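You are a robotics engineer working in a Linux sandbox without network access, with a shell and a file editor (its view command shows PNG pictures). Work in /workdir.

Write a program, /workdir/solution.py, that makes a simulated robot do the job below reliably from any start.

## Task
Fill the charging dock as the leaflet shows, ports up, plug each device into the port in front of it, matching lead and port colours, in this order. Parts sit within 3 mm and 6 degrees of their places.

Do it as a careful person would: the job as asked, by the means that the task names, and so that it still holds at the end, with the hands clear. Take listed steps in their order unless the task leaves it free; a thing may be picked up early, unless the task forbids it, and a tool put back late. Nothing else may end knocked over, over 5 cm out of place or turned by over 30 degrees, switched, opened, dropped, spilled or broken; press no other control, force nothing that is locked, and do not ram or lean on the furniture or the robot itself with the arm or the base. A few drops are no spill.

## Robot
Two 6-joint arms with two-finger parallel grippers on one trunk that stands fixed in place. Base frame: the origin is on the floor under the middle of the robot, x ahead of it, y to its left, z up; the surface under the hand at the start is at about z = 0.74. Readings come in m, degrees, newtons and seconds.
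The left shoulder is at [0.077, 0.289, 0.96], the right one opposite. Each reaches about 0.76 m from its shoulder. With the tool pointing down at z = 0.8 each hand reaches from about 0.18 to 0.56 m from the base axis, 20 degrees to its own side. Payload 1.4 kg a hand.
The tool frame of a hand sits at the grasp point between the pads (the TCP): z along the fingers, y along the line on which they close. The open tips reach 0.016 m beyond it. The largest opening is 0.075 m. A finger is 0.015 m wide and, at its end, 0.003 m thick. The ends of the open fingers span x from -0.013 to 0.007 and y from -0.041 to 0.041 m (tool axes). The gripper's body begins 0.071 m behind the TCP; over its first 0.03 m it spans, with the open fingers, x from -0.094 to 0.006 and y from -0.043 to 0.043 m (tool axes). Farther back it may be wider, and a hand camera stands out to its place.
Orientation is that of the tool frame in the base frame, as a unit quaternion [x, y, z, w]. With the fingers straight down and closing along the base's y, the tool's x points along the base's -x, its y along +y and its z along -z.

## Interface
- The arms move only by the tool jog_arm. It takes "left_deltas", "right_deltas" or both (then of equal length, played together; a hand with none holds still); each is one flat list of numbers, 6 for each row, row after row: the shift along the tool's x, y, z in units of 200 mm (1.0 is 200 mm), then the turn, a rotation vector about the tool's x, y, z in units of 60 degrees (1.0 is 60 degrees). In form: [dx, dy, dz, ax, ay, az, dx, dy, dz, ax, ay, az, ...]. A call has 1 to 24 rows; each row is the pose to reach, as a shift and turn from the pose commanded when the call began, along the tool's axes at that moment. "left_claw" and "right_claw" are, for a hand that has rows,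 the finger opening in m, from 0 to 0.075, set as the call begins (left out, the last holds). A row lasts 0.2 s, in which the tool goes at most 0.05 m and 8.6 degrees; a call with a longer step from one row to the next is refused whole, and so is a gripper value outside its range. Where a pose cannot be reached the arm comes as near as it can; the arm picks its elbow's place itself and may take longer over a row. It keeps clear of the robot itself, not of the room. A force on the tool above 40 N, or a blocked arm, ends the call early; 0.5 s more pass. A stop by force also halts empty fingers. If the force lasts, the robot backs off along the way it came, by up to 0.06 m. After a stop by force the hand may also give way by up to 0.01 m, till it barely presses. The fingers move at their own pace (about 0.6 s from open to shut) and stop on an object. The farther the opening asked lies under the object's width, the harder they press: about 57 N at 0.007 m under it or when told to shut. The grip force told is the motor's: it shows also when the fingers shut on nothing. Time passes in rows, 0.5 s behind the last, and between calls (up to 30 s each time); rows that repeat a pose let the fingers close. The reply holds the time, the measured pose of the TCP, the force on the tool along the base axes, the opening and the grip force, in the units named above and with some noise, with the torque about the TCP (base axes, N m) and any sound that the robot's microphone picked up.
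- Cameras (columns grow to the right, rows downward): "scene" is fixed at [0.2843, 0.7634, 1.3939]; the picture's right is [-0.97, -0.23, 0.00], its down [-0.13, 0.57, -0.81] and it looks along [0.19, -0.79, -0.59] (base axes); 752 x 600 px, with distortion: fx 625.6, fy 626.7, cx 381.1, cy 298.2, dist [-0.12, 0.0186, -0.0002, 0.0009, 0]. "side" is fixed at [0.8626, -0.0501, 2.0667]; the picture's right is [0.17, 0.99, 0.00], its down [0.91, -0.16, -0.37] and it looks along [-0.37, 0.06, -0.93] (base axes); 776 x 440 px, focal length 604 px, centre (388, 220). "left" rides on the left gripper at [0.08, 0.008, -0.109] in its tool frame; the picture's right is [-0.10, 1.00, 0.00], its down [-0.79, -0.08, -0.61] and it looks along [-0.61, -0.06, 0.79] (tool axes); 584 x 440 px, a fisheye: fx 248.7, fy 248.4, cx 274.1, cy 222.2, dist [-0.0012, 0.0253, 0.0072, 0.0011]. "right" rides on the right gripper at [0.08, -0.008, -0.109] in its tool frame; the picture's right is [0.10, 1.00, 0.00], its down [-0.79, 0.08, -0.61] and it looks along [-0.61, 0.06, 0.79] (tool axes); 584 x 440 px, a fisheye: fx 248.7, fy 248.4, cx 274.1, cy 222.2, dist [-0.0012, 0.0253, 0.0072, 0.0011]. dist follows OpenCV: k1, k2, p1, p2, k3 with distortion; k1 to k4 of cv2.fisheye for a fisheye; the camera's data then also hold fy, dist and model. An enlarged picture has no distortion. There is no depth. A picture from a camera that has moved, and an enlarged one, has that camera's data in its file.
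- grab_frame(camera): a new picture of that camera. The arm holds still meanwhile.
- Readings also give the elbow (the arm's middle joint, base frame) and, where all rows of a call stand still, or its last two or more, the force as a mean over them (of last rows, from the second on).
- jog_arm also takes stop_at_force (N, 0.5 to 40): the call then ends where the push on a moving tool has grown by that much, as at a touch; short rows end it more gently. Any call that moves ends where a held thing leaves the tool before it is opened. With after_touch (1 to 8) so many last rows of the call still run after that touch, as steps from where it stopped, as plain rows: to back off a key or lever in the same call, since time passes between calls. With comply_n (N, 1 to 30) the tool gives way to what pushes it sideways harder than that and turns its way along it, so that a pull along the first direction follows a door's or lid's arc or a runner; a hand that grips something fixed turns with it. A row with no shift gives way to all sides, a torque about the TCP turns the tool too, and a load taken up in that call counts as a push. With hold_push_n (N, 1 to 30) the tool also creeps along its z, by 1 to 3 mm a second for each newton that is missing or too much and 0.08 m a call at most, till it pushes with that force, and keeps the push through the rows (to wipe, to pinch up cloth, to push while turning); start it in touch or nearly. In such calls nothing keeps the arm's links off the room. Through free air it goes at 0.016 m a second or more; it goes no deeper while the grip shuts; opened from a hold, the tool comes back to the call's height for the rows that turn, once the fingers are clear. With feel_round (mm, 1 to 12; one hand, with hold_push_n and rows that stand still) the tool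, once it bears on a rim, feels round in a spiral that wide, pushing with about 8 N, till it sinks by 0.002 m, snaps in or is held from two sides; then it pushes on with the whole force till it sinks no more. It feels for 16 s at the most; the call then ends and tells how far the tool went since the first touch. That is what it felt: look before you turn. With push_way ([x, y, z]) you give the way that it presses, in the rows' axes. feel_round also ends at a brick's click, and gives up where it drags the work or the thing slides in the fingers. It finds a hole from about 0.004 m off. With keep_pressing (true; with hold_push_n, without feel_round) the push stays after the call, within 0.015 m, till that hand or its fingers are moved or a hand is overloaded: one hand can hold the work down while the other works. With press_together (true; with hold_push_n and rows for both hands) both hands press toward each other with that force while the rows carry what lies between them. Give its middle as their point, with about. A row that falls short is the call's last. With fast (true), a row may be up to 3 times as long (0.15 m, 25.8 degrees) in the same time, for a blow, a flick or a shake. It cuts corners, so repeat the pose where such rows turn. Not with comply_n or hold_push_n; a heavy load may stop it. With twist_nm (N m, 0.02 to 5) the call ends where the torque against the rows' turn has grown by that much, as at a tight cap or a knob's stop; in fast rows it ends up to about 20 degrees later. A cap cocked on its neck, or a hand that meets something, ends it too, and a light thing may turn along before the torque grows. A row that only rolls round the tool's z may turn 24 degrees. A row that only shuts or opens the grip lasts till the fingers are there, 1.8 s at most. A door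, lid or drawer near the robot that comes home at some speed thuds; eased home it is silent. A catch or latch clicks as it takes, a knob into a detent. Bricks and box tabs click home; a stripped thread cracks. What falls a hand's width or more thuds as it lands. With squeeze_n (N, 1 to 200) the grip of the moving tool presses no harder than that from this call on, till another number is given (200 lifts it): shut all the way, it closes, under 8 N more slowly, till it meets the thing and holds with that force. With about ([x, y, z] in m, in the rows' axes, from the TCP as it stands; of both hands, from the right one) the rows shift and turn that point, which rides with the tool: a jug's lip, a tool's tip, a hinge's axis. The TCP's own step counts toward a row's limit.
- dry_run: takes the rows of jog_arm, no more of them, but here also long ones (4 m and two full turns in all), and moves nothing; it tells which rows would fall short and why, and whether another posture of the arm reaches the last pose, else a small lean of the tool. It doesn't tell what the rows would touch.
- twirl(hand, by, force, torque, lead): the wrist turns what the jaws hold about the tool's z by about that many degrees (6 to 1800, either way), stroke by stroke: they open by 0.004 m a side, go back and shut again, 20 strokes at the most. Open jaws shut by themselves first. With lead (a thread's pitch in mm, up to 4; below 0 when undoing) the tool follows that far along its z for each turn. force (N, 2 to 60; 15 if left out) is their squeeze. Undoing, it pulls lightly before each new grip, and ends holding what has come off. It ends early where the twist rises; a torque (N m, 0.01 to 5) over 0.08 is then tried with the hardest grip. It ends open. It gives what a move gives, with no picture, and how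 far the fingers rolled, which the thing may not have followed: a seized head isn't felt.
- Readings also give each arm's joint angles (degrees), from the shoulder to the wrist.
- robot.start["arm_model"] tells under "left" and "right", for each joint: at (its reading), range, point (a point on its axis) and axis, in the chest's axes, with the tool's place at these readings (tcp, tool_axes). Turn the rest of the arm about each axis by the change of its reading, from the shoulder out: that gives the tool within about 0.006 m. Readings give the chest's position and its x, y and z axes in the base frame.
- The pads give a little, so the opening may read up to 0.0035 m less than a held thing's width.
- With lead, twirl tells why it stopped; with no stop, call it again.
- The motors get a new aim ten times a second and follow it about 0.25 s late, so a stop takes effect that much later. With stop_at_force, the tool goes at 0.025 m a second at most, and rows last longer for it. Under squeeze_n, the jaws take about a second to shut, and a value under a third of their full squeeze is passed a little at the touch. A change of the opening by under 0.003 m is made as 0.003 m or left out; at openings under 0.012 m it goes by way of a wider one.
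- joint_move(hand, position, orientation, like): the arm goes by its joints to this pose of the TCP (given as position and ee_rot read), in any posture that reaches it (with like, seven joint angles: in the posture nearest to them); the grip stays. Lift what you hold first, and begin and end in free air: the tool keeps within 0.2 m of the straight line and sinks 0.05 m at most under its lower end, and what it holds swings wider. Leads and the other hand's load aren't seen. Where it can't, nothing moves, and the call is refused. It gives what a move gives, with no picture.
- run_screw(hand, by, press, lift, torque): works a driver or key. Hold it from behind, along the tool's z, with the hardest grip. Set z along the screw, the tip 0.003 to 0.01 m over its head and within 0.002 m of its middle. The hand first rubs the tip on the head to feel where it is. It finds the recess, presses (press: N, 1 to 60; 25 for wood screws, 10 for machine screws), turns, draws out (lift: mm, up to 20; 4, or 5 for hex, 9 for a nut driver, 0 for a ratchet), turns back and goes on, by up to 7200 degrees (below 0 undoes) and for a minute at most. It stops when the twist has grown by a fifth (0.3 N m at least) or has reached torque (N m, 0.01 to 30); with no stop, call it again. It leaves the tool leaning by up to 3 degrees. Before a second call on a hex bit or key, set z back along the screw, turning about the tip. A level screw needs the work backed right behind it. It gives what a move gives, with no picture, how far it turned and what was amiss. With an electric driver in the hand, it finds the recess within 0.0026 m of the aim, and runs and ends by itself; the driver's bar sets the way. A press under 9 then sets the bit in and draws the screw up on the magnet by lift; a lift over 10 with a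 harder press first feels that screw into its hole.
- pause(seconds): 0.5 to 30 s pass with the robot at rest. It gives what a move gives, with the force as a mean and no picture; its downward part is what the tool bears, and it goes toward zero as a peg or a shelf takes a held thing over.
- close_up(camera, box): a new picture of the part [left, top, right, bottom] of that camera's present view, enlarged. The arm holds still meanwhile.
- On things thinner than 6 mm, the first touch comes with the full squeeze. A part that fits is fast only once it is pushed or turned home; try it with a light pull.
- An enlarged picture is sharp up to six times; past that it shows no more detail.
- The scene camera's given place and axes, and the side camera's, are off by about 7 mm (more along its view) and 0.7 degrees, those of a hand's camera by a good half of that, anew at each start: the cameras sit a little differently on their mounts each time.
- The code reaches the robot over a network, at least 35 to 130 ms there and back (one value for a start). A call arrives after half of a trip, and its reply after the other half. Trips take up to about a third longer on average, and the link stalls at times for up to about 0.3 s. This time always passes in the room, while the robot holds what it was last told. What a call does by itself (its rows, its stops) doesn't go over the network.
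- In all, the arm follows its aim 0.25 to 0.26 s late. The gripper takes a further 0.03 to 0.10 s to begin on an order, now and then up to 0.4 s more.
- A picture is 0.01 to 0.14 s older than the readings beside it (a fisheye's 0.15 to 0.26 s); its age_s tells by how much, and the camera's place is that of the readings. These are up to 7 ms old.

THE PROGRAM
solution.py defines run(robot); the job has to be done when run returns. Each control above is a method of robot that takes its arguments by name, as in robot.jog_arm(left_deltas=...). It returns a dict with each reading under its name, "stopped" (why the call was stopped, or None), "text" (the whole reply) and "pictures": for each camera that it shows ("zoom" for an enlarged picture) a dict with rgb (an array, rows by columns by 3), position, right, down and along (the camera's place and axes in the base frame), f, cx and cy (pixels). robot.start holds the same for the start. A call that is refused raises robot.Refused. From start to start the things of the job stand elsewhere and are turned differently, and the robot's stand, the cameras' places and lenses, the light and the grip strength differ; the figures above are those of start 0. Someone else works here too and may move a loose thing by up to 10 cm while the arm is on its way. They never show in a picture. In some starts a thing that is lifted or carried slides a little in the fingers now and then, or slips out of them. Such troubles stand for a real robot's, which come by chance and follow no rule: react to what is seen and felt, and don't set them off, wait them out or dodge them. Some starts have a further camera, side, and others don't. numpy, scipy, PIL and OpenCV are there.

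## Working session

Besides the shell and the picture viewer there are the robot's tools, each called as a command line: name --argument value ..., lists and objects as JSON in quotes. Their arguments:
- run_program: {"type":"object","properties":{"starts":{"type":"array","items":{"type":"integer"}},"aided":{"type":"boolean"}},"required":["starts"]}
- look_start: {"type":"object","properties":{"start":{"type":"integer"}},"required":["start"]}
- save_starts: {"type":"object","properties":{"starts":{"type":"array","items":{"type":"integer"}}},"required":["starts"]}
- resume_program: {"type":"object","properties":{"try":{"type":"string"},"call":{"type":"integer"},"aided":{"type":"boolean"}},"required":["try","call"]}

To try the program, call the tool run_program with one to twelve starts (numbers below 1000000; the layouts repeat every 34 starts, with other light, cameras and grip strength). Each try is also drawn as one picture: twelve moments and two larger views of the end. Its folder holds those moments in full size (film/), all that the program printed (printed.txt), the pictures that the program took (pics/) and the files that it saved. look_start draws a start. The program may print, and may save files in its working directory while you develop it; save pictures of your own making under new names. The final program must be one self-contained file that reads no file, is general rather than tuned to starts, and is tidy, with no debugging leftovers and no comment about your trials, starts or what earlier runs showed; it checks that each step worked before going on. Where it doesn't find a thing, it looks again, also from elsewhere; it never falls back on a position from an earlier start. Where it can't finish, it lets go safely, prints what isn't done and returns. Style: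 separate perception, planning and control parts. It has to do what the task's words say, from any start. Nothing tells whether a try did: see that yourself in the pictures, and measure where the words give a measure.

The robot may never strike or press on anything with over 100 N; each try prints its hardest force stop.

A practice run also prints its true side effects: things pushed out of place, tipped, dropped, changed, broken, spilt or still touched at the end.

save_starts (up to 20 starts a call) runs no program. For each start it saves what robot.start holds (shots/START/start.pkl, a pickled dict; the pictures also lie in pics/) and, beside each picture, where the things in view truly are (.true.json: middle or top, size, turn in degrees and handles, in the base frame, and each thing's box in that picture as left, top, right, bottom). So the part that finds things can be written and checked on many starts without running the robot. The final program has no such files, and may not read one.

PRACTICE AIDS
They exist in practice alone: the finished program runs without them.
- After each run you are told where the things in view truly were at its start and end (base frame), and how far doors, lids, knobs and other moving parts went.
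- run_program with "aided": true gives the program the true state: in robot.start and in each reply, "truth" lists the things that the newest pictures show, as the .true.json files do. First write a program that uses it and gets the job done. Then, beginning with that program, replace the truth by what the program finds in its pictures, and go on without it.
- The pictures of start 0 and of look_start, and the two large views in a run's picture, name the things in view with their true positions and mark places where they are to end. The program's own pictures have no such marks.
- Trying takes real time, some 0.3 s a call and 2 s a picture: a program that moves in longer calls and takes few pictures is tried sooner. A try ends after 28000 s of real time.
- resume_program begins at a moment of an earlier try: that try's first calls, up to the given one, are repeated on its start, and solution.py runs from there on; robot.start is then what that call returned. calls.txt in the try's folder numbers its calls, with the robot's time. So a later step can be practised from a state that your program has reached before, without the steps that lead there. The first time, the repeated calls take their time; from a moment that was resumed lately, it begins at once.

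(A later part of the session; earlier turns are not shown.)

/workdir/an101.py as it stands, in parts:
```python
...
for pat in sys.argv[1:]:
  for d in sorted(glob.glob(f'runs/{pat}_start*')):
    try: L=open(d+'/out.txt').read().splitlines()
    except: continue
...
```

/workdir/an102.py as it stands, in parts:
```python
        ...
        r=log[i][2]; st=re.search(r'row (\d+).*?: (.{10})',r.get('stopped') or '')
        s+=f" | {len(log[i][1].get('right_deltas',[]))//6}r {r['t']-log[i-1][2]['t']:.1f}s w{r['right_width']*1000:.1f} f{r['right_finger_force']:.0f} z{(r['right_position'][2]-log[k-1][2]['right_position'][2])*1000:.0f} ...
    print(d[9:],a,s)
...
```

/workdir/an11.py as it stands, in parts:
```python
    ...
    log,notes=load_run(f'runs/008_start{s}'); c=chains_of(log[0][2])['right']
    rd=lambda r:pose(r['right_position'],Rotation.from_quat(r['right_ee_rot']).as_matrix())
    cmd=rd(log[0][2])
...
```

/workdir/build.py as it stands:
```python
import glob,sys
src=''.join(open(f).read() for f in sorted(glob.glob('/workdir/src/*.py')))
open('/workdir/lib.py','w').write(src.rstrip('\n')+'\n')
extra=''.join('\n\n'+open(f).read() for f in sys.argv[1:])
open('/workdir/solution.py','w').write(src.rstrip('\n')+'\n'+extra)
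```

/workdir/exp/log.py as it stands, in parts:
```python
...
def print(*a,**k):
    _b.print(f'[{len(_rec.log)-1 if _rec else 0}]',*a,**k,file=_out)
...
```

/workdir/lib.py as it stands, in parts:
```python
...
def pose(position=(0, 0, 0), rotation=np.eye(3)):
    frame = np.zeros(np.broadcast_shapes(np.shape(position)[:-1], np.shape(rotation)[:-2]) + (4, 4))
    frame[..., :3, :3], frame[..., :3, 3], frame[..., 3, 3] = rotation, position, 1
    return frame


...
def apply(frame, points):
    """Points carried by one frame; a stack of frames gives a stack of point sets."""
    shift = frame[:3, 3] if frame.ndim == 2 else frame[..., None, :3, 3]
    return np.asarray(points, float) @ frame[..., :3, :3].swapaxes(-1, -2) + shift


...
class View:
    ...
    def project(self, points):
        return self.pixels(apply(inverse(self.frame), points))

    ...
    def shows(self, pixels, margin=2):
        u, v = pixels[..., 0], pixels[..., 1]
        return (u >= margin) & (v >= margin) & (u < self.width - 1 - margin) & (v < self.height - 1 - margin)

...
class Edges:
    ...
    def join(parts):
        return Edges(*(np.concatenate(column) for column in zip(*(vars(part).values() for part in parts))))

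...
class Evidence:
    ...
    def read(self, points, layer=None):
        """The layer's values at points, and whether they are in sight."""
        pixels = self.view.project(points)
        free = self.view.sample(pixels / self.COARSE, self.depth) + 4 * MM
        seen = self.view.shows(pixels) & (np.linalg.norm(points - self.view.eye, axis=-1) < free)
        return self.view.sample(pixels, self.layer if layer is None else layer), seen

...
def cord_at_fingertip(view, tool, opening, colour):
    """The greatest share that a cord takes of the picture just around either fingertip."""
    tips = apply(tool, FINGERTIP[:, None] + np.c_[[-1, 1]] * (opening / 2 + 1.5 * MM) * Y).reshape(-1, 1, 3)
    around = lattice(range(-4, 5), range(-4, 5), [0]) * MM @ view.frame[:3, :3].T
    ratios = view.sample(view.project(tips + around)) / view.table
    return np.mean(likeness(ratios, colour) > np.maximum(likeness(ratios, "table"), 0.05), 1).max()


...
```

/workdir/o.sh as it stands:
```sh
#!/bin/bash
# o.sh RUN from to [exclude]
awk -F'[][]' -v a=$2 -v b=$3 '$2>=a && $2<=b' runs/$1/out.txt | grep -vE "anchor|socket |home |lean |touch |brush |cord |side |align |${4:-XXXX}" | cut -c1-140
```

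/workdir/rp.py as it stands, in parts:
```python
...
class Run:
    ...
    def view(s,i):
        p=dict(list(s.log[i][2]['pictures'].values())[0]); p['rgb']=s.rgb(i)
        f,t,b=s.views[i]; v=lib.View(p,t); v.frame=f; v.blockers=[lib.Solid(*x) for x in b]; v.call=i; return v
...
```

```bash
cd /workdir && python3 build.py; cat > an103.py <<'E'
from rp import *
import re,sys
from lib import *
def score(r,i):
    v=r.view(i); name=r.log[i][1].get('camera')
    if name!='right': return None
    j=max(k for k in range(i+1) if 'right_width' in r.log[k][2]); w=r.log[j][2]['right_width']
    rd=pose(r.log[j][2]['right_position'],Rotation.from_quat(r.log[j][2]['right_ee_rot']).as_matrix())
    v.frame=v.told
    if not v.shows(v.project(apply(rd,np.array([(0,-.009,.02),(0,.009,.02),(0,0,0.012)])))).all() or w>0.016: return None
    return max(cord_at_fingertip(v,rd,w,c) for c in ('red','blue','yellow','white'))
for pat in sys.argv[1:]:
  for d in sorted(glob.glob(f'runs/{pat}_start*')):
    L=open(d+'/out.txt').read().splitlines(); r=Run(d)
    for i,l in enumerate(L):
        if '] TUG' in l:
            a=int(l[1:l.index(']')]); ks=[k for k in sorted(r.files) if k>a+8][:30]
            sc=[s for s in (score(r,k) for k in ks) if s is not None][:5]
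            if sc and np.median(sc)>0.05: print(d,l[:70],np.array(sc),[m.split(']')[1].strip() for m in L[i:i+14] if 'pinched' in m or 'laid' in m])
E
timeout 570 python3 an103.py 028 029 036 048 049 2>&1 | cut -c1-230
```

```text
runs/028_start36 [474] TUG 33 [ 249.33 -238.1   755.5 ] [105.   0.   0.] 0.184861781113 [0.15 0.02 0.31 0.05 0.36] ['pinched 1.6 58.1', 'laid 1.6 58.1']
runs/028_start36 [722] TUG 34 [ 619.91 -309.4   755.73] [-15. -40.   0.] 0.181245224926 [0.2  0.   0.05 0.74 0.78] ['pinched 0.0 46.4', 'laid 0.0 46.0']
runs/028_start36 [1092] TUG 36 [ 475.58 -317.23  756.52] [-30. -15.  -0.] 0.18170907140 [0.01 0.27] ['pinched 1.3 57.9', 'laid 1.0 58.3']
runs/028_start37 [562] TUG 14 [ 610.25 -345.23  755.2 ] [ 15. -45.  -0.] 0.203550649551 [0.07 0.28 0.4  0.15 0.35] ['pinched 0.0 39.8', 'laid 0.0 39.4']
runs/028_start37 [596] TUG 19 [384.09 -28.53 756.42] [  0. -30.   0.] 0.214276419759475 [0.15 0.35 0.17 0.06 0.64] ['pinched 0.0 44.5', 'laid 0.0 44.3']
runs/028_start37 [627] TUG 11 [384.58 -20.76 755.2 ] [-15. -45.  -0.] 0.214243661263535 [0.64 0.07 0.01] ['pinched 0.7 57.3', 'laid 0.0 48.3']
runs/028_start37 [806] TUG 48 [ 431.65 -411.52  756.52] [-15. -15.   0.] 0.180191398125 [0.17 0.06 0.15 0.49 0.01] ['pinched 1.2 56.5', 'laid 0.0 45.1']
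runs/028_start37 [940] TUG 27 [ 567.91 -455.77  755.73] [  0. -40.   0.] 0.182209709591 [0.07 0.35 0.05 0.05] ['pinched 0.0 46.1', 'laid 0.0 43.9']
runs/028_start38 [540] TUG 11 [365.05 -29.18 756.52] [ 15. -15.  -0.] 0.203832737916103 [0.2 0. ] ['pinched 1.5 52.8', 'laid 1.5 52.9']
runs/028_start38 [657] TUG 40 [ 625.12 -391.46  755.73] [-15. -40.   0.] 0.176157802369 [0.09 0.57 0.06 0.26 0.21] ['pinched 0.7 53.4', 'laid 0.0 45.0']
runs/028_start38 [897] TUG 16 [ 566.96 -379.97  756.42] [  0. -30.   0.] 0.178363310449 [0.   0.04 0.41 0.41 0.59] ['pinched 1.5 53.4', 'laid 0.7 52.6']
runs/028_start38 [1028] TUG 29 [ 537.82 -451.44  756.42] [  0. -30.   0.] 0.18462442607 [0.12 0.   0.51 0.52 0.4 ] ['pinched 0.0 41.5', 'laid 0.0 41.1']
runs/028_start41 [705] TUG 44 [ 272.22 -493.74  755.5 ] [-15.   0.   0.] 0.181576421573 [0.09 0.21 0.   0.26 0.02] ['pinched 1.8 54.2', 'laid 1.4 53.9']
runs/028_start41 [970] TUG 40 [ 685.   -529.95  754.7 ] [  0. -49.   0.] 0.177389417839 [0.11 0.01 0.09 0.   0.1 ] ['pinched 0.7 53.9', 'laid 0.0 42.5']
runs/028_start41 [1005] TUG 30 [ 364.17 -208.9   755.5 ] [135.   0.   0.] 0.17882712818 [0.1  0.04 0.51 0.49] ['pinched 1.4 54.1', 'laid 1.1 54.3']
runs/028_start41 [1152] TUG 50 [ 494.86 -548.18  756.42] [ 15. -30.   0.] 0.17913803511 [0.09 0.07 0.02 0.52 0.52] ['pinched 0.0 43.0', 'laid 0.0 42.2']
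runs/028_start41 [1291] TUG 45 [ 559.58 -526.99  755.73] [  0. -40.   0.] 0.17984562428 [0.05 0.02 0.6  0.69] ['pinched 0.7 53.8', 'laid 0.4 54.2']
runs/028_start44 [947] TUG 27 [ 553.85 -387.6   756.42] [  0. -30.   0.] 0.177574577053 [0.   0.07 0.48 0.44 0.36] ['pinched 0.0 46.9', 'laid 0.0 46.5']
runs/028_start44 [1126] TUG 1 [343.89 -31.79 755.5 ] [0. 0. 0.] 0.06858339483799722 [0.   0.69 0.67 0.7  0.  ] ['pinched 0.0 53.1']
runs/028_start45 [606] TUG 22 [ 595.55 -288.87  755.73] [  0. -40.   0.] 0.176495822194 [0.21 0.01 0.07 0.78 0.2 ] ['pinched 1.0 56.1', 'laid 0.0 44.0']
runs/028_start45 [798] TUG 30 [ 472.54 -370.03  756.52] [  0. -15.   0.] 0.184426944837 [0.   0.06 0.49 0.   0.99] ['pinched 1.4 55.5', 'laid 1.2 55.6']
runs/028_start45 [942] TUG 22 [ 737.82 -308.01  754.7 ] [-15. -49.   0.] 0.189815619030 [0.   0.06 0.42 0.   0.38] ['pinched 0.0 43.1', 'laid 0.0 43.5']
runs/028_start45 [980] TUG 36 [ 371.14 -115.17  755.5 ] [135.   0.   0.] 0.182128833367 [0.38 0.17 0.05] ['pinched 1.7 56.2', 'laid 1.2 55.9']
runs/028_start47 [848] TUG 28 [ 393.55 -417.    756.52] [-15. -15.   0.] 0.184936324588 [0.   0.44 0.3 ] ['pinched 1.2 58.5', 'laid 0.8 59.7']
runs/028_start47 [983] TUG 31 [ 597.66 -382.22  755.73] [ 15. -40.  -0.] 0.183406958195 [0.27 0.22 0.38 0.28 0.27] ['pinched 0.0 46.6', 'laid 0.0 46.1']
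runs/028_start47 [1377] TUG 3 [ 351.98 -327.93  756.42] [-60. -30.   0.] 0.248291722440 [0.4  0.19 0.33 0.17 0.19] ['pinched 1.2 58.6', 'laid 0.4 58.8']
runs/028_start47 [1429] TUG 10 [ 363.42 -351.8   756.27] [105.  15.   0.] 0.23094661631 [0.28 0.4  0.37 0.19] ['pinched 2.3 59.7', 'laid 2.3 59.4']
runs/028_start48 [484] TUG 27 [ 421.66 -353.77  756.52] [ 45. -15.   0.] 0.187282161445 [0.53 0.2  0.   0.68 0.25] ['pinched 1.6 52.9', 'laid 1.3 52.7']
runs/028_start48 [681] TUG 12 [ 410.17 -386.33  755.5 ] [-105.    0.    0.] 0.184319402 [0.02 0.   0.41 0.57 0.54] ['pinched 1.4 53.2', 'laid 1.2 53.3']
runs/028_start48 [830] TUG 43 [ 373.13 -470.28  756.52] [-30. -15.  -0.] 0.179397308671 [0.07 0.47 0.43 0.4  0.43] ['pinched 1.4 52.7', 'laid 1.0 52.9']
runs/028_start50 [448] TUG 14 [ 480.04 -450.52  756.42] [ 30. -30.   0.] 0.180539896230 [0.   0.04 0.54 0.6 ] ['pinched 1.4 53.5', 'laid 0.7 52.8']
runs/028_start50 [619] TUG 29 [ 547.59 -410.62  756.42] [  0. -30.   0.] 0.185659071411 [0.05 0.22 0.41 0.44 0.2 ] ['pinched 1.1 53.6', 'laid 1.1 53.1']
runs/028_start50 [908] TUG 31 [ 380.44 -147.07  755.5 ] [135.   0.   0.] 0.179163288752 [0.17 0.72 0.62] ['pinched 1.6 52.6', 'laid 1.4 52.6']
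runs/028_start50 [1092] TUG 33 [ 375.2  -219.77  755.5 ] [120.   0.   0.] 0.18955815905 [0.47 0.   0.17 0.22 0.79] ['pinched 1.6 53.0', 'laid 1.6 53.0']
runs/028_start50 [1129] TUG 36 [ 384.52 -210.92  756.27] [120.  15.   0.] 0.19734591548 [0.79 0.67 0.41 0.73] ['pinched 1.8 53.0', 'laid 1.3 52.7']
runs/028_start51 [371] TUG 33 [ 324.72 -388.37  755.5 ] [-15.   0.   0.] 0.180364150042 [0.31] ['pinched 1.1 57.2', 'laid 0.6 54.8']
runs/028_start51 [854] TUG 13 [ 585.85 -330.77  756.42] [  0. -30.   0.] 0.180536559200 [0.   0.11 0.25 0.36 0.51] ['pinched 0.6 57.2', 'laid 0.6 56.8']
runs/028_start52 [353] TUG 35 [ 328.71 -343.7   756.52] [ 15. -15.  -0.] 0.180772231007 [0.11 0.01 0.06 0.11 0.07] ['pinched 1.3 57.3', 'laid 1.0 56.6']
runs/028_start52 [555] TUG 33 [ 587.97 -299.74  755.73] [-15. -40.   0.] 0.178226706748 [0.05 0.05 0.33 0.27] ['pinched 0.0 44.6', 'laid 0.0 45.1']
runs/028_start52 [875] TUG 31 [ 520.6  -324.18  756.42] [ 30. -30.   0.] 0.181161221729 [0.02 0.05 0.52 0.37 0.22] ['pinched 0.6 56.7', 'laid 0.0 44.4']
runs/028_start53 [687] TUG 34 [ 627.26 -543.82  755.2 ] [  0. -45.   0.] 0.176560246372 [0.16 0.12 0.23 0.56 0.49] ['pinched 0.0 47.3', 'laid 0.0 47.2']
runs/028_start53 [908] TUG 30 [ 472.08 -496.93  756.42] [  0. -30.   0.] 0.179861499314 [0.25 0.   0.75 0.77 0.94] ['pinched 0.0 47.2', 'laid 0.0 46.7']
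runs/029_start55 [389] TUG 41 [ 379.86 -411.18  756.52] [-15. -15.   0.] 0.182143356071 [0.01 0.52 0.09 0.05 0.12] ['pinched 2.4 24.3', 'laid 2.4 20.7']
runs/029_start55 [671] TUG 39 [ 618.65 -372.71  755.73] [-15. -40.   0.] 0.178835333155 [0.01 0.15 0.31 0.22 0.02] ['pinched 2.7 16.9', 'laid 2.7 17.5']
runs/029_start55 [815] TUG 26 [ 470.07 -266.99  756.42] [-30. -30.   0.] 0.246299024544 [0.   0.02 0.17 0.21 0.78] ['pinched 2.7 22.2', 'laid 2.7 22.4']
runs/029_start55 [995] TUG 42 [ 532.73 -369.38  756.42] [ 15. -30.   0.] 0.182652465844 [0.06 0.06 0.79 0.65 0.57] ['pinched 2.4 19.0', 'laid 2.4 18.5']
runs/029_start56 [403] TUG 38 [ 246.11 -445.01  755.5 ] [-60.   0.   0.] 0.182268033365 [0.07 0.   0.1  0.26 0.  ] ['pinched 2.7 22.8', 'laid 2.7 22.4']
runs/029_start56 [786] TUG 23 [ 590.45 -357.54  755.73] [ 30. -40.   0.] 0.185603396404 [0.37 0.   0.23 0.6  0.16] ['pinched 2.0 21.9', 'laid 2.3 22.1']
runs/029_start56 [1193] TUG 31 [ 374.52 -193.48  755.5 ] [120.   0.   0.] 0.18383728479 [0.2  0.   0.   0.78 0.42] ['pinched 2.3 23.2', 'laid 2.3 23.8']
runs/029_start57 [399] TUG 11 [ 337.94 -456.1   756.52] [-90. -15.   0.] 0.197789659744 [0.41 0.07 0.14 0.77 0.07] ['pinched 2.5 24.3', 'laid 2.8 21.7', 'pinched 2.8 22.1']
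runs/029_start57 [693] TUG 39 [ 619.84 -479.89  755.73] [-15. -40.   0.] 0.181518162764 [0.07 0.46 0.31] ['pinched 1.0 44.0', 'laid 0.7 42.1']
runs/029_start57 [931] TUG 33 [ 458.79 -459.29  756.52] [-15. -15.   0.] 0.180475661053 [0.1  0.57 0.09 0.1  0.59] ['pinched 2.0 20.8', 'laid 2.2 21.4']
runs/029_start57 [1074] TUG 26 [ 740.21 -358.82  754.7 ] [  0. -49.   0.] 0.18293933196 [0.04 0.07 0.05 0.06 0.12] ['pinched 1.9 27.2', 'laid 1.7 26.0']
runs/029_start57 [1111] TUG 21 [ 391.85 -187.67  756.42] [  0. -30.   0.] 0.18833420393 [0.12 0.07 0.05 0.04 0.1 ] ['pinched 2.0 20.9', 'laid 2.0 21.5', 'pinched 2.8 24.0']
runs/029_start57 [1142] TUG 34 [ 385.89 -197.61  756.27] [135.  15.   0.] 0.18243673097 [0.27 0.01 0.72 0.41 0.53] ['pinched 2.8 24.0', 'laid 2.5 23.5']
runs/029_start59 [349] TUG 46 [ 295.52 -432.48  755.5 ] [-15.   0.   0.] 0.180953207129 [0.02 0.07 0.23] ['pinched 2.7 20.5', 'laid 2.7 21.5']
runs/029_start59 [499] TUG 25 [ 687.43 -388.53  755.2 ] [  0. -45.   0.] 0.178254018387 [0.06 0.52 0.21 0.2  0.52] ['pinched 0.4 35.9', 'laid 0.0 25.2']
runs/029_start59 [677] TUG 36 [ 506.26 -341.96  756.42] [-30. -30.   0.] 0.182129159182 [0.   0.43 0.47 0.16 0.17] ['pinched 1.2 35.1', 'laid 1.6 36.5']
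runs/029_start59 [818] TUG 53 [ 445.59 -397.31  756.52] [-15. -15.   0.] 0.181807233312 [0.   0.   0.58 0.1  0.11] ['pinched 2.3 23.9', 'laid 2.3 24.4']
runs/029_start60 [385] TUG 35 [ 384.36 -464.53  756.52] [  0. -15.   0.] 0.182403947734 [0.1  0.78 0.31 0.37 0.09] ['pinched 2.3 22.3', 'laid 2.4 22.0']
runs/029_start60 [525] TUG 33 [ 712.58 -528.66  754.7 ] [-15. -49.   0.] 0.180442653244 [0.02 0.05 0.22 0.3  0.3 ] ['pinched 0.6 59.3', 'laid 0.0 46.6']
runs/029_start60 [669] TUG 26 [ 511.7  -408.73  756.42] [-30. -30.   0.] 0.206709632220 [0.   0.14 0.36] ['pinched 0.0 43.0', 'laid 0.0 42.1']
runs/029_start60 [870] TUG 45 [ 524.72 -567.05  756.42] [-30. -30.   0.] 0.182199337192 [0.17 0.15 0.14 0.64] ['pinched 0.0 33.5', 'laid 0.0 33.4']
runs/029_start63 [368] TUG 52 [ 418.04 -435.63  756.52] [  0. -15.   0.] 0.181379100783 [0.   0.02 0.23 0.94 0.11] ['pinched 2.3 22.4', 'laid 2.3 23.1']
runs/029_start63 [923] TUG 28 [ 373.45 -205.74  755.5 ] [120.   0.   0.] 0.188033904593 [0.27 0.09 0.84 0.   0.  ] ['pinched 2.2 22.6', 'laid 2.2 23.3']
runs/029_start64 [813] TUG 12 [303.66 -39.5  756.52] [ 30. -15.   0.] 0.252321309302218 [0.77 0.   0.07 0.88 0.38] ['pinched 2.9 23.1', 'laid 2.9 22.9']
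runs/029_start64 [1226] TUG 26 [ 443.39 -370.65  756.52] [  0. -15.   0.] 0.18012138635 [0.31 0.   0.07 0.   0.16] ['pinched 2.3 26.4', 'laid 2.3 26.1']
runs/029_start65 [501] TUG 39 [ 278.8  -456.92  755.5 ] [-30.   0.   0.] 0.181347819378 [0.1  0.37 0.38 0.35] ['pinched 2.1 22.6', 'laid 2.1 23.3']
runs/029_start65 [663] TUG 28 [ 656.39 -438.61  755.73] [-15. -40.   0.] 0.182183153671 [0.   0.   0.83 0.38 0.36] ['pinched 0.0 42.9', 'laid 0.0 42.7']
runs/029_start65 [1055] TUG 49 [ 620.9  -467.34  755.2 ] [ 15. -45.  -0.] 0.18065916963 [0.11 0.01 0.77 0.15 0.3 ] ['pinched 0.2 34.6', 'laid 0.0 24.3']
runs/029_start66 [746] TUG 47 [ 683.2  -437.43  755.2 ] [-15. -45.  -0.] 0.172854793740 [0.02 0.17 0.01 0.3  0.58] ['pinched 1.1 25.7', 'laid 1.0 25.4']
runs/029_start66 [1047] TUG 46 [ 536.05 -426.13  756.42] [  0. -30.   0.] 0.17710029415 [0.05 0.06 0.01 0.7  0.54] ['pinched 2.2 21.1', 'laid 2.2 21.2']
runs/029_start67 [901] TUG 43 [ 461.64 -428.6   756.52] [-15. -15.   0.] 0.178787887780 [0.2  0.04 0.07 0.83 0.05] ['pinched 2.4 21.9', 'laid 2.4 22.6']
runs/029_start67 [1041] TUG 36 [ 721.56 -316.19  754.7 ] [ 15. -49.   0.] 0.18225335163 [0.19 0.   0.   0.1  0.89] ['pinched 2.4 16.8', 'laid 2.4 17.3']
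runs/029_start68 [597] TUG 38 [ 258.52 -327.68  755.5 ] [60.  0.  0.] 0.217652975771804 [0.01 0.33 0.1  0.11] ['pinched 2.4 23.0', 'laid 2.4 23.5']
runs/029_start68 [794] TUG 32 [ 615.28 -312.69  755.73] [  0. -40.   0.] 0.177882398572 [0.17 0.19 0.11 0.02 0.84] ['pinched 0.0 32.5', 'laid 0.0 32.4']
runs/029_start68 [1132] TUG 45 [ 339.74 -337.43  755.5 ] [0. 0. 0.] 0.18289551991158332 [0.07 0.7  0.09 0.35] ['pinched 2.4 22.8', 'laid 2.4 22.3']
runs/029_start69 [405] TUG 29 [ 276.62 -281.03  755.5 ] [-30.   0.   0.] 0.180648027160 [0.75 0.15 0.32 0.48 0.16] ['pinched 2.3 30.8', 'laid 2.3 31.0']
runs/029_start69 [697] TUG 39 [ 563.61 -326.61  756.42] [-30. -30.   0.] 0.177197088631 [0.15 0.   0.   0.22 0.46] ['pinched 0.0 42.4', 'laid 0.0 42.0']
runs/029_start69 [893] TUG 29 [ 504.06 -313.85  756.42] [-15. -30.   0.] 0.185337786845 [0.   0.   0.69 0.86 0.75] ['pinched 0.0 45.6', 'laid 0.0 46.2']
runs/036_start70 [395] TUG 18 [ 244.15 -248.07  755.5 ] [-60.   0.   0.] 0.182090979085 [0.22 0.12 0.09 0.   0.  ] ['pinched 2.5 24.7', 'laid 2.5 24.3']
runs/036_start70 [575] TUG 26 [ 609.1  -303.45  755.2 ] [-45. -45.  -0.] 0.184022172266 [0.35 0.37 0.33 0.4  0.27] ['pinched 0.7 57.5', 'laid 0.0 45.8']
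runs/036_start70 [1380] TUG 48 [ 428.77 -357.85  756.52] [-15. -15.   0.] 0.17951803505 [0.   0.   0.41 0.56 0.56] ['pinched 2.5 21.1', 'laid 2.5 20.7']
runs/036_start70 [1524] TUG 51 [ 630.13 -341.95  755.73] [ 15. -40.  -0.] 0.18655447302 [0.   0.14 0.16] ['pinched 0.9 35.3', 'laid 0.5 32.6']
runs/036_start71 [558] TUG 24 [ 588.49 -357.42  755.73] [  0. -40.   0.] 0.203172484767 [0.05 0.02 0.68 0.95 0.98] ['pinched 1.9 23.0', 'laid 2.2 23.4']
runs/036_start71 [845] TUG 33 [ 551.2  -468.26  755.73] [  0. -40.   0.] 0.182689423374 [0.32 0.   1.   0.81 0.86] ['pinched 2.2 23.1', 'laid 2.2 23.7']
runs/036_start72 [921] TUG 23 [ 570.94 -357.61  756.42] [ 15. -30.   0.] 0.180550496313 [0.28 0.   0.25] ['pinched 2.2 24.4', 'laid 2.2 22.0']
runs/036_start72 [1185] TUG 36 [ 383.17 -237.82  755.5 ] [-105.    0.    0.] 0.19344887 [0.15 0.44 0.47] ['pinched 2.2 23.8', 'laid 2.4 21.8']
runs/036_start73 [603] TUG 65 [ 369.37 -565.71  756.52] [-15. -15.   0.] 0.182468374204 [0.11 0.17 0.2  0.96 0.67] ['pinched 2.1 23.3', 'laid 2.1 22.8']
runs/036_start73 [749] TUG 32 [ 661.85 -602.07  754.7 ] [-30. -49.  -0.] 0.177705708439 [0.01 0.16 0.78 0.27 0.1 ] ['pinched 0.0 38.9', 'laid 0.0 38.3']
runs/036_start73 [913] TUG 43 [ 479.04 -455.83  756.42] [ 30. -30.   0.] 0.186178539326 [0.23 0.27 0.84 0.62 0.64] ['pinched 1.3 36.2', 'laid 1.1 35.2']
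runs/036_start73 [1053] TUG 48 [ 533.84 -610.96  755.2 ] [-15. -45.  -0.] 0.17963129541 [0.21 0.01 0.91 0.67 0.7 ] ['pinched 0.0 38.0', 'laid 0.0 38.3']
runs/036_start74 [361] TUG 58 [ 347.76 -611.41  756.52] [-45. -15.   0.] 0.181152651487 [0.28 0.   1.   0.59 0.62] ['pinched 2.6 21.1', 'laid 2.3 20.0']
runs/036_start74 [501] TUG 51 [ 635.87 -511.47  755.73] [-15. -40.   0.] 0.177003264677 [0.   0.09 0.49 0.51 0.81] ['pinched 2.0 19.0', 'laid 1.7 16.9']
runs/036_start74 [814] TUG 6 [ 523.28 -610.17  755.2 ] [-75. -45.   0.] 0.1884613618469 [0.06 0.   0.22 0.26 0.33] ['pinched 2.3 22.8', 'laid 2.3 22.6']
runs/036_start74 [930] TUG 22 [ 358.89 -244.86  756.52] [ 45. -15.   0.] 0.198722332557 [0.12 0.01 0.   0.95 0.96] ['pinched 2.3 29.8', 'laid 2.0 28.2']
runs/036_start75 [569] TUG 48 [ 708.27 -489.16  754.7 ] [-15. -49.   0.] 0.180729158418 [0.06 0.53 0.17 0.1  0.14] ['pinched 2.4 16.0', 'laid 2.4 16.0']
runs/036_start75 [699] TUG 51 [ 522.38 -515.71  756.42] [ 15. -30.   0.] 0.180363392407 [0.01 0.   0.58 0.56 0.53] ['pinched 0.7 53.3', 'laid 0.3 51.3']
runs/036_start75 [851] TUG 47 [ 591.27 -491.86  755.2 ] [ 15. -45.  -0.] 0.181324516456 [0.01 0.11 0.   0.59 0.46] ['pinched 1.0 50.0', 'laid 0.7 48.5']
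runs/036_start76 [467] TUG 45 [ 298.14 -524.56  756.52] [-30. -15.  -0.] 0.181711762021 [0.01 0.11 0.16 0.01 0.23] ['pinched 2.4 22.2', 'laid 2.4 22.4']
< truncated lines 101-111 >
...inched 2.1 22.1', 'laid 2.1 22.1']
runs/036_start79 [876] TUG 39 [ 366.56 -124.38  755.5 ] [135.   0.   0.] 0.184107466049 [0.06 0.1  0.57 0.07 0.12] ['pinched 2.7 19.3', 'laid 2.7 19.5']
runs/036_start80 [626] TUG 27 [ 272.41 -416.2   755.5 ] [-15.   0.   0.] 0.181343273887 [0.1  0.2  0.   0.6  0.68] ['pinched 2.3 25.3', 'laid 2.3 25.3']
runs/036_start81 [461] TUG 24 [ 322.27 -490.2   756.52] [  0. -15.   0.] 0.181570901861 [0.   0.   0.49 0.31 0.4 ] ['pinched 2.5 27.7', 'laid 2.2 27.2']
runs/036_start81 [809] TUG 29 [ 364.25 -420.97  756.52] [-15. -15.   0.] 0.184498552901 [0.11 0.   0.28 0.4  0.23] ['pinched 2.5 22.9', 'laid 2.5 23.3']
runs/036_start81 [973] TUG 30 [ 567.93 -386.43  755.73] [  0. -40.   0.] 0.183377774691 [0.21 0.   0.   0.56 0.27] ['pinched 2.0 27.3', 'laid 1.7 26.0']
runs/048_start82 [522] TUG 25 [ 407.75 -355.77  756.52] [ 30. -15.   0.] 0.186908387356 [0.   0.1  0.02 0.12 0.16] ['pinched 3.1 10.3', 'laid 2.8 8.0']
runs/048_start82 [666] TUG 40 [ 722.65 -484.92  754.7 ] [-15. -49.   0.] 0.180367966778 [0.02 0.   0.38 0.17 0.19] ['pinched 2.8 7.1', 'laid 2.8 8.0']
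runs/048_start82 [816] TUG 37 [ 363.14 -467.5   756.52] [-30. -15.  -0.] 0.178808581288 [0.12 0.   0.38 0.31 0.42] ['pinched 3.4 8.4', 'laid 3.1 7.0']
runs/048_start82 [1257] TUG 17 [ 371.81 -201.41  756.52] [-30. -15.  -0.] 0.20305048849 [0.07 0.02 0.44 0.38 0.38] ['pinched 3.4 9.0', 'laid 3.1 7.3']
runs/048_start84 [596] TUG 15 [ 485.07 -421.13  756.42] [ 30. -30.   0.] 0.180170596403 [0.4  0.37 0.46 0.44 0.59] []
runs/048_start84 [994] TUG 17 [ 550.31 -378.55  756.42] [  0. -30.   0.] 0.188725178578 [0.19 0.14 0.02 0.57 0.02] ['pinched 3.4 7.9', 'laid 3.1 7.4']
runs/048_start84 [1189] TUG 28 [ 329.26 -307.61  755.5 ] [-60.   0.   0.] 0.18148336513 [0.   0.   0.36 0.64 0.63] ['pinched 3.6 10.3', 'laid 3.1 7.8']
runs/048_start84 [1332] TUG 30 [ 641.24 -463.1   755.2 ] [  0. -45.   0.] 0.18478046749 [0.16 0.   0.33 0.11 0.  ] ['pinched 3.1 5.4', 'laid 3.1 5.2']
runs/048_start84 [1365] TUG 23 [ 374.42 -184.43  756.52] [-30. -15.  -0.] 0.18585482370 [0.12 0.07 0.11 0.52 0.41] ['pinched 3.4 7.6', 'laid 3.1 6.0']
runs/048_start84 [1518] TUG 12 [387.76 -67.03 755.73] [ 30. -40.   0.] 0.21721235236575 [0.11 0.01 0.37] ['pinched 2.9 5.3', 'laid 2.9 5.3']
runs/048_start85 [642] TUG 32 [ 334.05 -373.46  755.5 ] [-15.   0.   0.] 0.182400819973 [0.38 0.28 0.25 0.43 0.4 ] []
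runs/048_start85 [741] TUG 2 [ 588.22 -185.66  756.42] [ 45. -30.   0.] 0.1480591055994 [0.37 0.09 0.   0.   0.1 ] ['pinched 2.0 0.3']
runs/048_start85 [1011] TUG 36 [ 638.34 -408.01  755.73] [-15. -40.   0.] 0.18552180662 [0.69 0.   0.2  0.3  0.  ] ['pinched 2.9 4.9', 'laid 2.9 4.6']
runs/048_start85 [1404] TUG 27 [ 433.44 -329.49  756.52] [-45. -15.   0.] 0.17959129499 [0.2  0.22 0.17 0.11 0.12] ['pinched 3.1 10.3', 'laid 3.1 10.7']
runs/048_start85 [1516] TUG 20 [ 417.   -376.87  756.52] [ 15. -15.  -0.] 0.21698788556 [0.43 0.44 0.27 0.   0.22] ['pinched 3.2 9.2', 'laid 3.1 8.3']
runs/048_start86 [418] TUG 45 [ 332.31 -349.46  756.52] [ 15. -15.  -0.] 0.181457590386 [0.43 0.4  0.51 0.49 0.47] []
runs/048_start86 [761] TUG 23 [ 596.48 -314.23  755.73] [-30. -40.   0.] 0.180036017420 [0.3  0.26 0.31 0.6  0.  ] ['pinched 3.0 7.5', 'laid 3.0 7.5']
runs/048_start86 [911] TUG 40 [ 366.03 -302.89  756.52] [  0. -15.   0.] 0.196480947456 [0.   0.15 0.   0.14 0.35] ['pinched 3.5 9.7', 'laid 3.0 7.9']
runs/048_start86 [1409] TUG 6 [ 383.39 -227.69  755.73] [ 75. -40.   0.] 0.236377691185 [0.05 0.   0.12 0.06] ['pinched 3.2 5.4', 'laid 3.2 5.2']
runs/048_start88 [360] TUG 29 [ 249.04 -304.34  756.52] [ 60. -15.   0.] 0.214575193400 [0.02 0.46 0.19 0.41 0.19] ['pinched 3.2 11.3', 'laid 2.9 9.4', 'pinched 2.9 5.7']
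runs/048_start88 [395] TUG 47 [372.14 -21.87 755.73] [ 15. -40.  -0.] 0.210968424871547 [0.19 0.49 0.   0.69 0.09] ['pinched 2.9 5.7', 'laid 3.0 6.5']
runs/048_start88 [580] TUG 20 [ 648.77 -302.21  755.73] [  0. -40.   0.] 0.177847619573 [0.1  0.   0.17 0.49 0.04] ['pinched 3.0 6.0', 'laid 3.1 7.0']
runs/048_start88 [728] TUG 41 [ 429.67 -419.04  756.52] [-15. -15.   0.] 0.179756153044 [0.04 0.62 0.58 0.53 0.2 ] ['pinched 3.3 7.8', 'laid 3.1 6.6']
runs/048_start89 [435] TUG 32 [ 383.1  -413.14  756.52] [ 15. -15.  -0.] 0.181907206078 [0.11 0.1  0.69 0.43 0.05] ['pinched 2.9 10.3', 'laid 2.9 10.2']
runs/048_start89 [574] TUG 39 [ 612.91 -371.95  755.73] [-15. -40.   0.] 0.177911459052 [0.06 0.14 0.01 0.05 0.1 ] ['pinched 2.9 5.1', 'laid 2.9 5.5']
runs/048_start90 [406] TUG 44 [ 226.35 -483.56  755.5 ] [-75.   0.   0.] 0.183543693546 [0.   0.19 0.17 0.17 0.35] ['pinched 3.2 9.3', 'laid 3.2 9.0']
runs/048_start90 [584] TUG 19 [ 426.62 -317.74  755.5 ] [-90.   0.   0.] 0.163489253103 [0.21 0.   0.09 0.04 0.1 ] ['pinched 1.9 0.0']
runs/048_start90 [619] TUG 11 [ 502.76 -380.72  756.42] [-45. -30.   0.] 0.185166838442 [0.15 0.17 0.1  0.17 0.33] []
runs/048_start90 [942] TUG 22 [ 442.73 -508.61  756.52] [ 15. -15.  -0.] 0.179185563336 [0.21 0.   0.31 0.22 0.09] ['pinched 2.9 9.3', 'laid 3.0 9.4']
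runs/048_start90 [1080] TUG 38 [ 549.38 -456.26  756.42] [-15. -30.   0.] 0.18449322045 [0.12 0.12 0.14 0.12 0.4 ] []
runs/048_start90 [1495] TUG 22 [ 373.4  -133.58  755.5 ] [135.   0.   0.] 0.18199423297 [0.2  0.09 0.3  0.07 0.21] []
runs/048_start91 [399] TUG 15 [ 328.31 -456.14  755.5 ] [75.  0.  0.] 0.199703610701001 [0.53 0.06 0.04 0.06 0.16] ['pinched 3.0 10.1', 'laid 3.0 9.9']
runs/048_start91 [445] TUG 10 [ 336.28 -189.47  755.5 ] [-75.   0.   0.] 0.211104937331 [0.15 0.12 0.1  0.16 0.11] []
runs/048_start91 [623] TUG 14 [ 336.21 -234.55  756.27] [135.  15.   0.] 0.229691732847 [0.   0.62 0.43 0.42] ['pinched 2.5 2.1']
runs/048_start91 [863] TUG 39 [ 544.74 -468.63  756.42] [-30. -30.   0.] 0.178829763948 [0.   0.59 0.23 0.2  0.35] ['pinched 3.0 6.7', 'laid 3.0 6.3']
runs/048_start91 [1004] TUG 31 [ 449.37 -463.09  756.52] [-15. -15.   0.] 0.18163421026 [0.25 0.01 0.69 0.4  0.44] ['pinched 3.4 7.9', 'laid 3.2 6.7']
runs/048_start91 [1192] TUG 38 [ 731.87 -363.51  754.7 ] [  0. -49.   0.] 0.18360613967 [0.22 0.07 0.32 0.01 0.23] ['pinched 3.0 6.2', 'laid 3.0 6.5']
runs/048_start91 [1224] TUG 30 [ 375.21 -225.41  755.5 ] [120.   0.   0.] 0.18333086828 [0.3  0.1  0.01 0.38 0.81] ['pinched 3.4 8.2', 'laid 3.2 6.9']
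runs/048_start92 [850] TUG 42 [ 633.62 -313.53  754.7 ] [ 15. -49.   0.] 0.182686010455 [0.27 0.   0.02 0.42 0.19] ['pinched 3.0 7.7', 'laid 3.0 8.7']
runs/048_start93 [394] TUG 43 [ 306.09 -438.29  755.5 ] [-15.   0.   0.] 0.181876516842 [0.42 0.11 0.11 0.43 0.51] ['pinched 2.9 10.3', 'laid 2.9 10.7']
runs/048_start93 [701] TUG 40 [ 519.79 -349.92  756.42] [-15. -30.   0.] 0.183303229866 [0.43 0.16 0.14 0.19 0.22] []
runs/048_start93 [1162] TUG 25 [ 455.74 -398.65  756.52] [-15. -15.   0.] 0.18243787037 [0.84 0.98 0.36 0.4  0.47] ['pinched 3.2 7.4', 'laid 3.1 6.2']
runs/048_start93 [1347] TUG 10 [ 322.43 -147.13  756.52] [ 90. -15.   0.] 0.20374594599 [0.2  0.43 0.15 0.15 0.22] []
runs/049_start100 [576] TUG 23 [ 428.94 -396.44  756.52] [ 15. -15.  -0.] 0.181904991102 [0.   0.19 0.38 0.02 0.17] ['pinched 3.1 12.4', 'pinched 2.8 11.5', 'pinched 2.8 11.3', 'laid 2.8 11.1']
runs/049_start100 [764] TUG 30 [ 360.23 -121.36  756.52] [-30. -15.  -0.] 0.188632570352 [0.01 0.17 0.11 0.52 0.05] ['pinched 3.1 12.5', 'pinched 3.1 11.8', 'pinched 3.1 12.7', 'laid 3.1 12.0']
runs/049_start100 [923] TUG 48 [ 524.26 -435.65  756.42] [-15. -30.   0.] 0.180064215783 [0.23 0.   0.14 0.51 0.46] ['pinched 2.8 3.9', 'pinched 2.5 6.0', 'pinched 2.8 6.6', 'laid 2.8 6.2']
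runs/049_start100 [1098] TUG 30 [ 611.71 -383.94  755.73] [  0. -40.   0.] 0.18320435855 [0.59 0.56 0.54 0.4  0.4 ] ['pinched 2.0 0.1', 'pinched 2.0 0.1', 'pinched 0.0 43.6', 'laid 2.0 0.1']
runs/049_start101 [486] TUG 22 [ 234.86 -250.98  756.27] [-45.  15.  -0.] 0.181504290789 [0.53 0.06 0.17 0.23 0.06] ['pinched 3.2 8.3', 'pinched 3.2 7.9', 'pinched 3.2 8.4', 'laid 2.9 7.9']
runs/049_start101 [624] TUG 25 [ 638.93 -308.23  755.73] [ 15. -40.  -0.] 0.177331440835 [0.11 0.06 0.   0.12 0.05] ['pinched 2.9 6.6', 'pinched 2.9 6.8', 'pinched 2.9 7.2', 'laid 2.9 6.3']
runs/049_start101 [1300] TUG 34 [ 718.82 -335.49  754.7 ] [ 15. -49.   0.] 0.18522388899 [0.44 0.4  0.32 0.35 0.57] ['pinched 2.9 4.8', 'pinched 2.9 5.0', 'pinched 2.9 4.6', 'laid 1.9 0.0']
runs/049_start102 [376] TUG 38 [ 237.07 -335.4   755.5 ] [60.  0.  0.] 0.215162715001714 [0.17 0.05 0.21 0.02 0.67] ['pinched 3.1 12.6', 'pinched 2.9 12.3', 'pinched 2.9 11.9', 'laid 2.9 11.7']
runs/049_start102 [592] TUG 26 [ 591.76 -318.68  755.73] [-15. -40.   0.] 0.179158225558 [0.09 0.33 0.16] ['pinched 2.9 5.3', 'pinched 2.9 4.7', 'pinched 2.9 4.8', 'laid 3.1 5.4']
runs/049_start102 [772] TUG 46 [ 316.84 -343.13  755.5 ] [-15.   0.   0.] 0.182104834167 [0.14 0.17 0.77 0.46 0.59] ['pinched 3.2 5.3', 'pinched 3.1 8.7', 'pinched 3.1 9.2', 'laid 3.1 8.4']
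runs/049_start102 [925] TUG 39 [ 493.31 -440.01  756.52] [  0. -15.   0.] 0.181919831466 [0.01 0.93 0.28 0.42 0.16] ['pinched 3.2 7.6', 'pinched 3.2 7.2', 'pinched 3.2 6.7', 'laid 3.1 7.0']
runs/049_start103 [373] TUG 25 [ 303.39 -273.97  755.5 ] [-30.   0.   0.] 0.179685900847 [0.4  0.   0.07 0.19 0.11] ['pinched 3.2 9.3', 'pinched 3.2 8.9', 'pinched 3.2 8.7', 'laid 3.2 8.9']
runs/049_start103 [737] TUG 27 [ 530.58 -307.05  756.42] [-15. -30.   0.] 0.186583780674 [0.   0.04 0.11 0.11 0.3 ] ['pinched 2.8 8.4', 'pinched 2.8 8.8', 'pinched 2.8 8.8', 'laid 2.8 9.2']
runs/049_start103 [888] TUG 48 [ 481.88 -363.22  756.52] [-15. -15.   0.] 0.181419058530 [0.11 0.   0.   0.57 0.3 ] ['pinched 3.2 5.0', 'pinched 3.2 6.8', 'pinched 3.2 10.7', 'laid 3.2 10.7']
runs/049_start104 [503] TUG 29 [ 258.37 -272.25  755.5 ] [-60.   0.   0.] 0.181830053147 [0.32 0.22 0.38] ['pinched 3.2 10.2', 'pinched 3.0 9.0', 'pinched 3.0 9.5', 'laid 3.0 8.8']
runs/049_start104 [731] TUG 19 [ 566.21 -335.71  756.42] [-30. -30.   0.] 0.184368562350 [0.41 0.42 0.   0.   0.25] ['pinched 3.0 5.3', 'pinched 1.4 5.5', 'pinched 2.1 0.0']
runs/049_start104 [854] TUG 14 [ 497.89 -328.99  756.52] [-30. -15.  -0.] 0.179748616048 [0.   0.44] ['pinched 3.0 11.7', 'pinched 3.0 12.6', 'pinched 3.0 11.9', 'laid 3.0 12.0']
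runs/049_start105 [569] TUG 24 [ 607.97 -352.52  755.73] [ 15. -40.  -0.] 0.204481572625 [0.   0.1  0.   0.22 0.16] ['pinched 3.0 7.3', 'pinched 3.0 7.6', 'pinched 3.0 7.3', 'laid 3.0 7.8', 'pinched 3.0 6.2']
runs/049_start105 [603] TUG 25 [380.29 -39.9  755.73] [-15. -40.   0.] 0.210808047244951 [0.09 0.   0.2  0.04 0.2 ] ['pinched 3.0 6.2', 'pinched 3.0 6.0', 'pinched 3.0 6.4', 'laid 3.0 6.0', 'pinched 3.0 10.2']
runs/049_start105 [636] TUG 22 [381.52 -31.07 756.42] [  0. -30.   0.] 0.207578558643244 [0.   0.15 0.35 0.56] ['pinched 3.0 10.2', 'pinched 3.0 9.4', 'pinched 3.0 9.7', 'laid 3.0 8.9']
runs/049_start105 [821] TUG 44 [ 425.54 -422.43  756.52] [-30. -15.  -0.] 0.177519558964 [0.19 0.   0.49 0.3  0.28] ['pinched 3.0 11.2', 'pinched 3.0 12.1', 'pinched 3.0 11.4', 'laid 3.0 11.7']
runs/049_start105 [960] TUG 33 [ 566.18 -465.63  755.73] [  0. -40.   0.] 0.182403027222 [0.   0.   0.33 0.49 0.25] ['pinched 3.0 7.6', 'pinched 3.0 8.1', 'pinched 3.0 8.0', 'laid 3.0 7.0']
runs/049_start94 [464] TUG 31 [ 390.76 -422.57  756.52] [  0. -15.   0.] 0.181374386621 [0.07 0.   0.17 0.57 0.31] ['pinched 2.8 11.4', 'pinched 2.8 11.0', 'pinched 2.8 11.1', 'laid 2.8 10.5']
runs/049_start94 [860] TUG 34 [ 523.61 -368.63  756.42] [-15. -30.   0.] 0.207833072341 [0.32 0.   0.   0.16 0.54] ['pinched 2.0 0.0', 'pinched 2.0 0.0', 'pinched 2.0 0.2']
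runs/049_start94 [1058] TUG 55 [ 531.8  -529.66  755.73] [-15. -40.   0.] 0.18271618086 [0.54 0.37 0.47 0.41 0.58] ['pinched 1.7 0.1', 'pinched 2.0 0.0', 'pinched 2.0 0.2']
runs/049_start95 [546] TUG 35 [ 277.01 -351.25  755.5 ] [45.  0.  0.] 0.202083608203843 [0.09 0.12 0.59 0.28 0.28] ['pinched 3.1 11.6', 'pinched 3.1 11.5', 'pinched 3.1 11.1', 'laid 3.1 10.6']
runs/049_start95 [717] TUG 32 [ 760.51 -398.27  754.7 ] [-15. -49.   0.] 0.178245808222 [0.21 0.04 0.28 0.3  0.25] ['pinched 2.7 8.9', 'pinched 2.7 8.8', 'pinched 2.7 8.4', 'laid 2.7 8.1']
runs/049_start95 [873] TUG 26 [ 620.42 -368.92  755.73] [  0. -40.   0.] 0.183212225672 [0.28 0.51 0.14 0.02 0.04] ['pinched 2.0 0.0', 'pinched 3.1 2.6', 'pinched 2.4 9.2', 'laid 2.4 9.7']
runs/049_start95 [908] TUG 32 [ 401.94 -105.7   756.42] [-15. -30.   0.] 0.203830844384 [0.16 0.06 0.12 0.06 0.69] ['pinched 3.1 11.5', 'pinched 3.1 11.4', 'pinched 3.1 11.0', 'laid 3.1 11.6']
runs/049_start95 [1126] TUG 28 [ 659.23 -438.05  755.73] [-15. -40.   0.] 0.18138234920 [0.02 0.04 0.31 0.07 0.06] ['pinched 2.0 0.1', 'pinched 2.0 0.1', 'pinched 1.4 19.3']
runs/049_start95 [1191] TUG 28 [ 656.84 -440.87  755.73] [-15. -40.   0.] 0.18364474834 [0.06 0.04 0.06 0.02 0.12] ['pinched 2.4 8.6', 'pinched 2.4 9.3', 'pinched 2.4 8.5', 'laid 2.4 9.2']
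runs/049_start96 [1113] TUG 59 [ 395.   -437.19  756.52] [-15. -15.   0.] 0.17908383840 [0.06 0.12 0.31] ['pinched 2.9 9.6', 'pinched 2.9 10.4', 'pinched 2.9 9.6', 'laid 2.9 10.4']
runs/049_start96 [1293] TUG 41 [ 702.56 -442.4   754.7 ] [-15. -49.   0.] 0.18084895520 [0.11 0.25 0.22 0.06 0.32] ['pinched 2.0 0.1', 'pinched 2.9 6.6', 'pinched 2.6 6.4', 'laid 2.9 6.2']
runs/049_start96 [1441] TUG 31 [ 607.42 -471.49  755.2 ] [ 15. -45.  -0.] 0.17909383553 [0.04 0.15 0.54 0.3  0.33] ['pinched 2.9 7.2', 'pinched 2.9 6.9', 'pinched 2.9 6.9', 'laid 2.9 7.1']
runs/049_start96 [1656] TUG 37 [ 529.02 -412.29  756.42] [-30. -30.   0.] 0.18887360781 [0.2  0.07 0.54 0.25 0.21] ['pinched 2.9 7.8', 'pinched 2.9 8.0', 'pinched 2.9 7.4', 'laid 2.9 8.2']
runs/049_start97 [420] TUG 57 [ 412.79 -452.9   756.52] [ 15. -15.  -0.] 0.181219132094 [0.04 0.1  0.05 0.37 0.25] ['pinched 3.2 11.2', 'pinched 2.9 10.3', 'pinched 2.9 10.0', 'laid 2.9 9.9']
runs/049_start97 [879] TUG 38 [ 518.7  -487.6   756.42] [  0. -30.   0.] 0.181882699259 [0.14 0.   0.32 0.15 0.36] ['pinched 2.9 4.6', 'pinched 2.9 5.0', 'pinched 2.5 9.0', 'laid 2.5 8.8']
runs/049_start98 [768] TUG 23 [ 417.63 -378.31  756.52] [-30. -15.  -0.] 0.180596850212 [0.   0.6  0.32 0.28 0.23] ['pinched 3.5 7.4', 'pinched 3.2 6.9', 'pinched 3.2 6.3', 'laid 3.2 6.4']
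runs/049_start99 [931] TUG 39 [ 279.26 -465.79  755.5 ] [-30.   0.   0.] 0.182328516586 [0.1  0.27 0.   0.16 0.75] ['pinched 3.2 11.6', 'pinched 3.1 10.4', 'pinched 3.1 10.6', 'laid 3.1 9.8']
runs/049_start99 [1105] TUG 18 [ 654.53 -447.26  755.73] [-30. -40.   0.] 0.17659792975 [0.07 0.06 0.75 0.35 0.12] ['pinched 3.0 9.2', 'pinched 3.0 8.5', 'pinched 3.0 8.8', 'laid 3.0 8.6']
runs/049_start99 [1263] TUG 51 [ 521.09 -558.29  755.73] [ 15. -40.  -0.] 0.17907560720 [0.31 0.37 0.49 0.37 0.54] ['pinched 2.8 6.1', 'pinched 2.9 6.9', 'pinched 2.9 6.7', 'laid 2.8 6.6']
runs/049_start99 [1440] TUG 47 [ 616.16 -476.23  755.73] [  0. -40.   0.] 0.18120148049 [0.   0.12 0.   0.44 0.67] ['pinched 3.1 7.9', 'pinched 3.1 7.6', 'pinched 3.1 7.3', 'laid 3.1 7.5']
```

```bash
cd /workdir && cat > an104.py <<'E'
import sys
src=open('an103.py').read().split('for pat in')[0].replace("('red','blue','yellow','white')","(COL,)").replace('or w>0.016','')
exec(src)
for d,a,b,COL in (('049_start100',1110,1330,'yellow'),('028_start47',995,1380,'yellow')):
    r=Run(d); print(d,' '.join(f'{k}:{s*10:.0f}' for k in sorted(r.files) if a<k<b for s in [score(r,k)] if s is not None))
E
python3 an104.py | cut -c1-900; ./o.sh 049_start100 1112 1330 "spot|gauge|press|dip|WATCH|measure|seated|TRY|down" | cut -c1-90| head -14
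```

```text
049_start100 1119:6 1121:6 1123:5 1143:4 1145:4 1147:4 1149:6 1171:4 1174:4 1177:4 1196:4 1198:4 1200:3 1205:7 1207:5 1210:7 1212:3 1215:4 1217:4 1222:5 1226:4 1234:2 1236:0 1238:0 1248:6 1323:2 1325:0
028_start47 1002:3 1008:2 1012:4 1020:3 1022:3 1024:3 1026:2 1034:2 1038:3 1040:3 1042:2 1044:4 1049:3 1060:4 1064:3 1092:3 1111:3 1114:2 1116:2 1122:3 1130:3 1132:2 1134:2 1136:2 1170:3 1172:2 1175:2 1177:4 1196:2 1198:2 1200:2 1212:2 1214:2 1216:2 1228:2 1230:2 1232:3 1234:2 1257:3 1260:2 1262:2 1264:2 1283:4 1285:2 1289:2 1291:3 1293:3 1298:3 1300:2 1312:2 1318:3 1322:2 1324:2 1326:2 1338:3 1340:2 1343:2 1363:3 1373:3 1375:2 1377:2
[1115]   laid 2.0 0.1
[1185]   plug narrow yellow plug 1.39 [ 487.14 -220.64  827.79] [-0.48  0.08  0.87] -0.44
[1194]   plug wide yellow plug 1.15 [ 400.93 -148.43  740.76] [ 0.01 -1.   -0.09] -0.07
[1200] NOTUG 0
[1207] NOTUG 0
[1207] SETBACK no way for the wide yellow plug
[1232]   plug narrow yellow plug 1.47 [ 264.21 -296.92  746.47] [-0.58  0.81  0.  ] -0.87
[1232]   plug wide yellow plug 1.45 [ 282.29 -264.7   748.1 ] [-0.6  0.8  0. ] -0.87
[1238] NOTUG 18
[1238] PICK wide yellow plug 15.5 right [-52.89 -22.     0.  ] 0.016
[1246]   gripped 16.2 16.8 [-0.5  0.7  2.5]
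[1248]   examine 16.2 [0.65] [ 0.86 -0.1  -0.54 -0.83 -1.42 -0.01]
[1248] PUT 9.9 False [344.84 -71.84 930.  ]
[1248] PASS right [-0.61 -0.02  0.79] [12.09 -0.   33.21] [-0.8  0.  -0.6]
```

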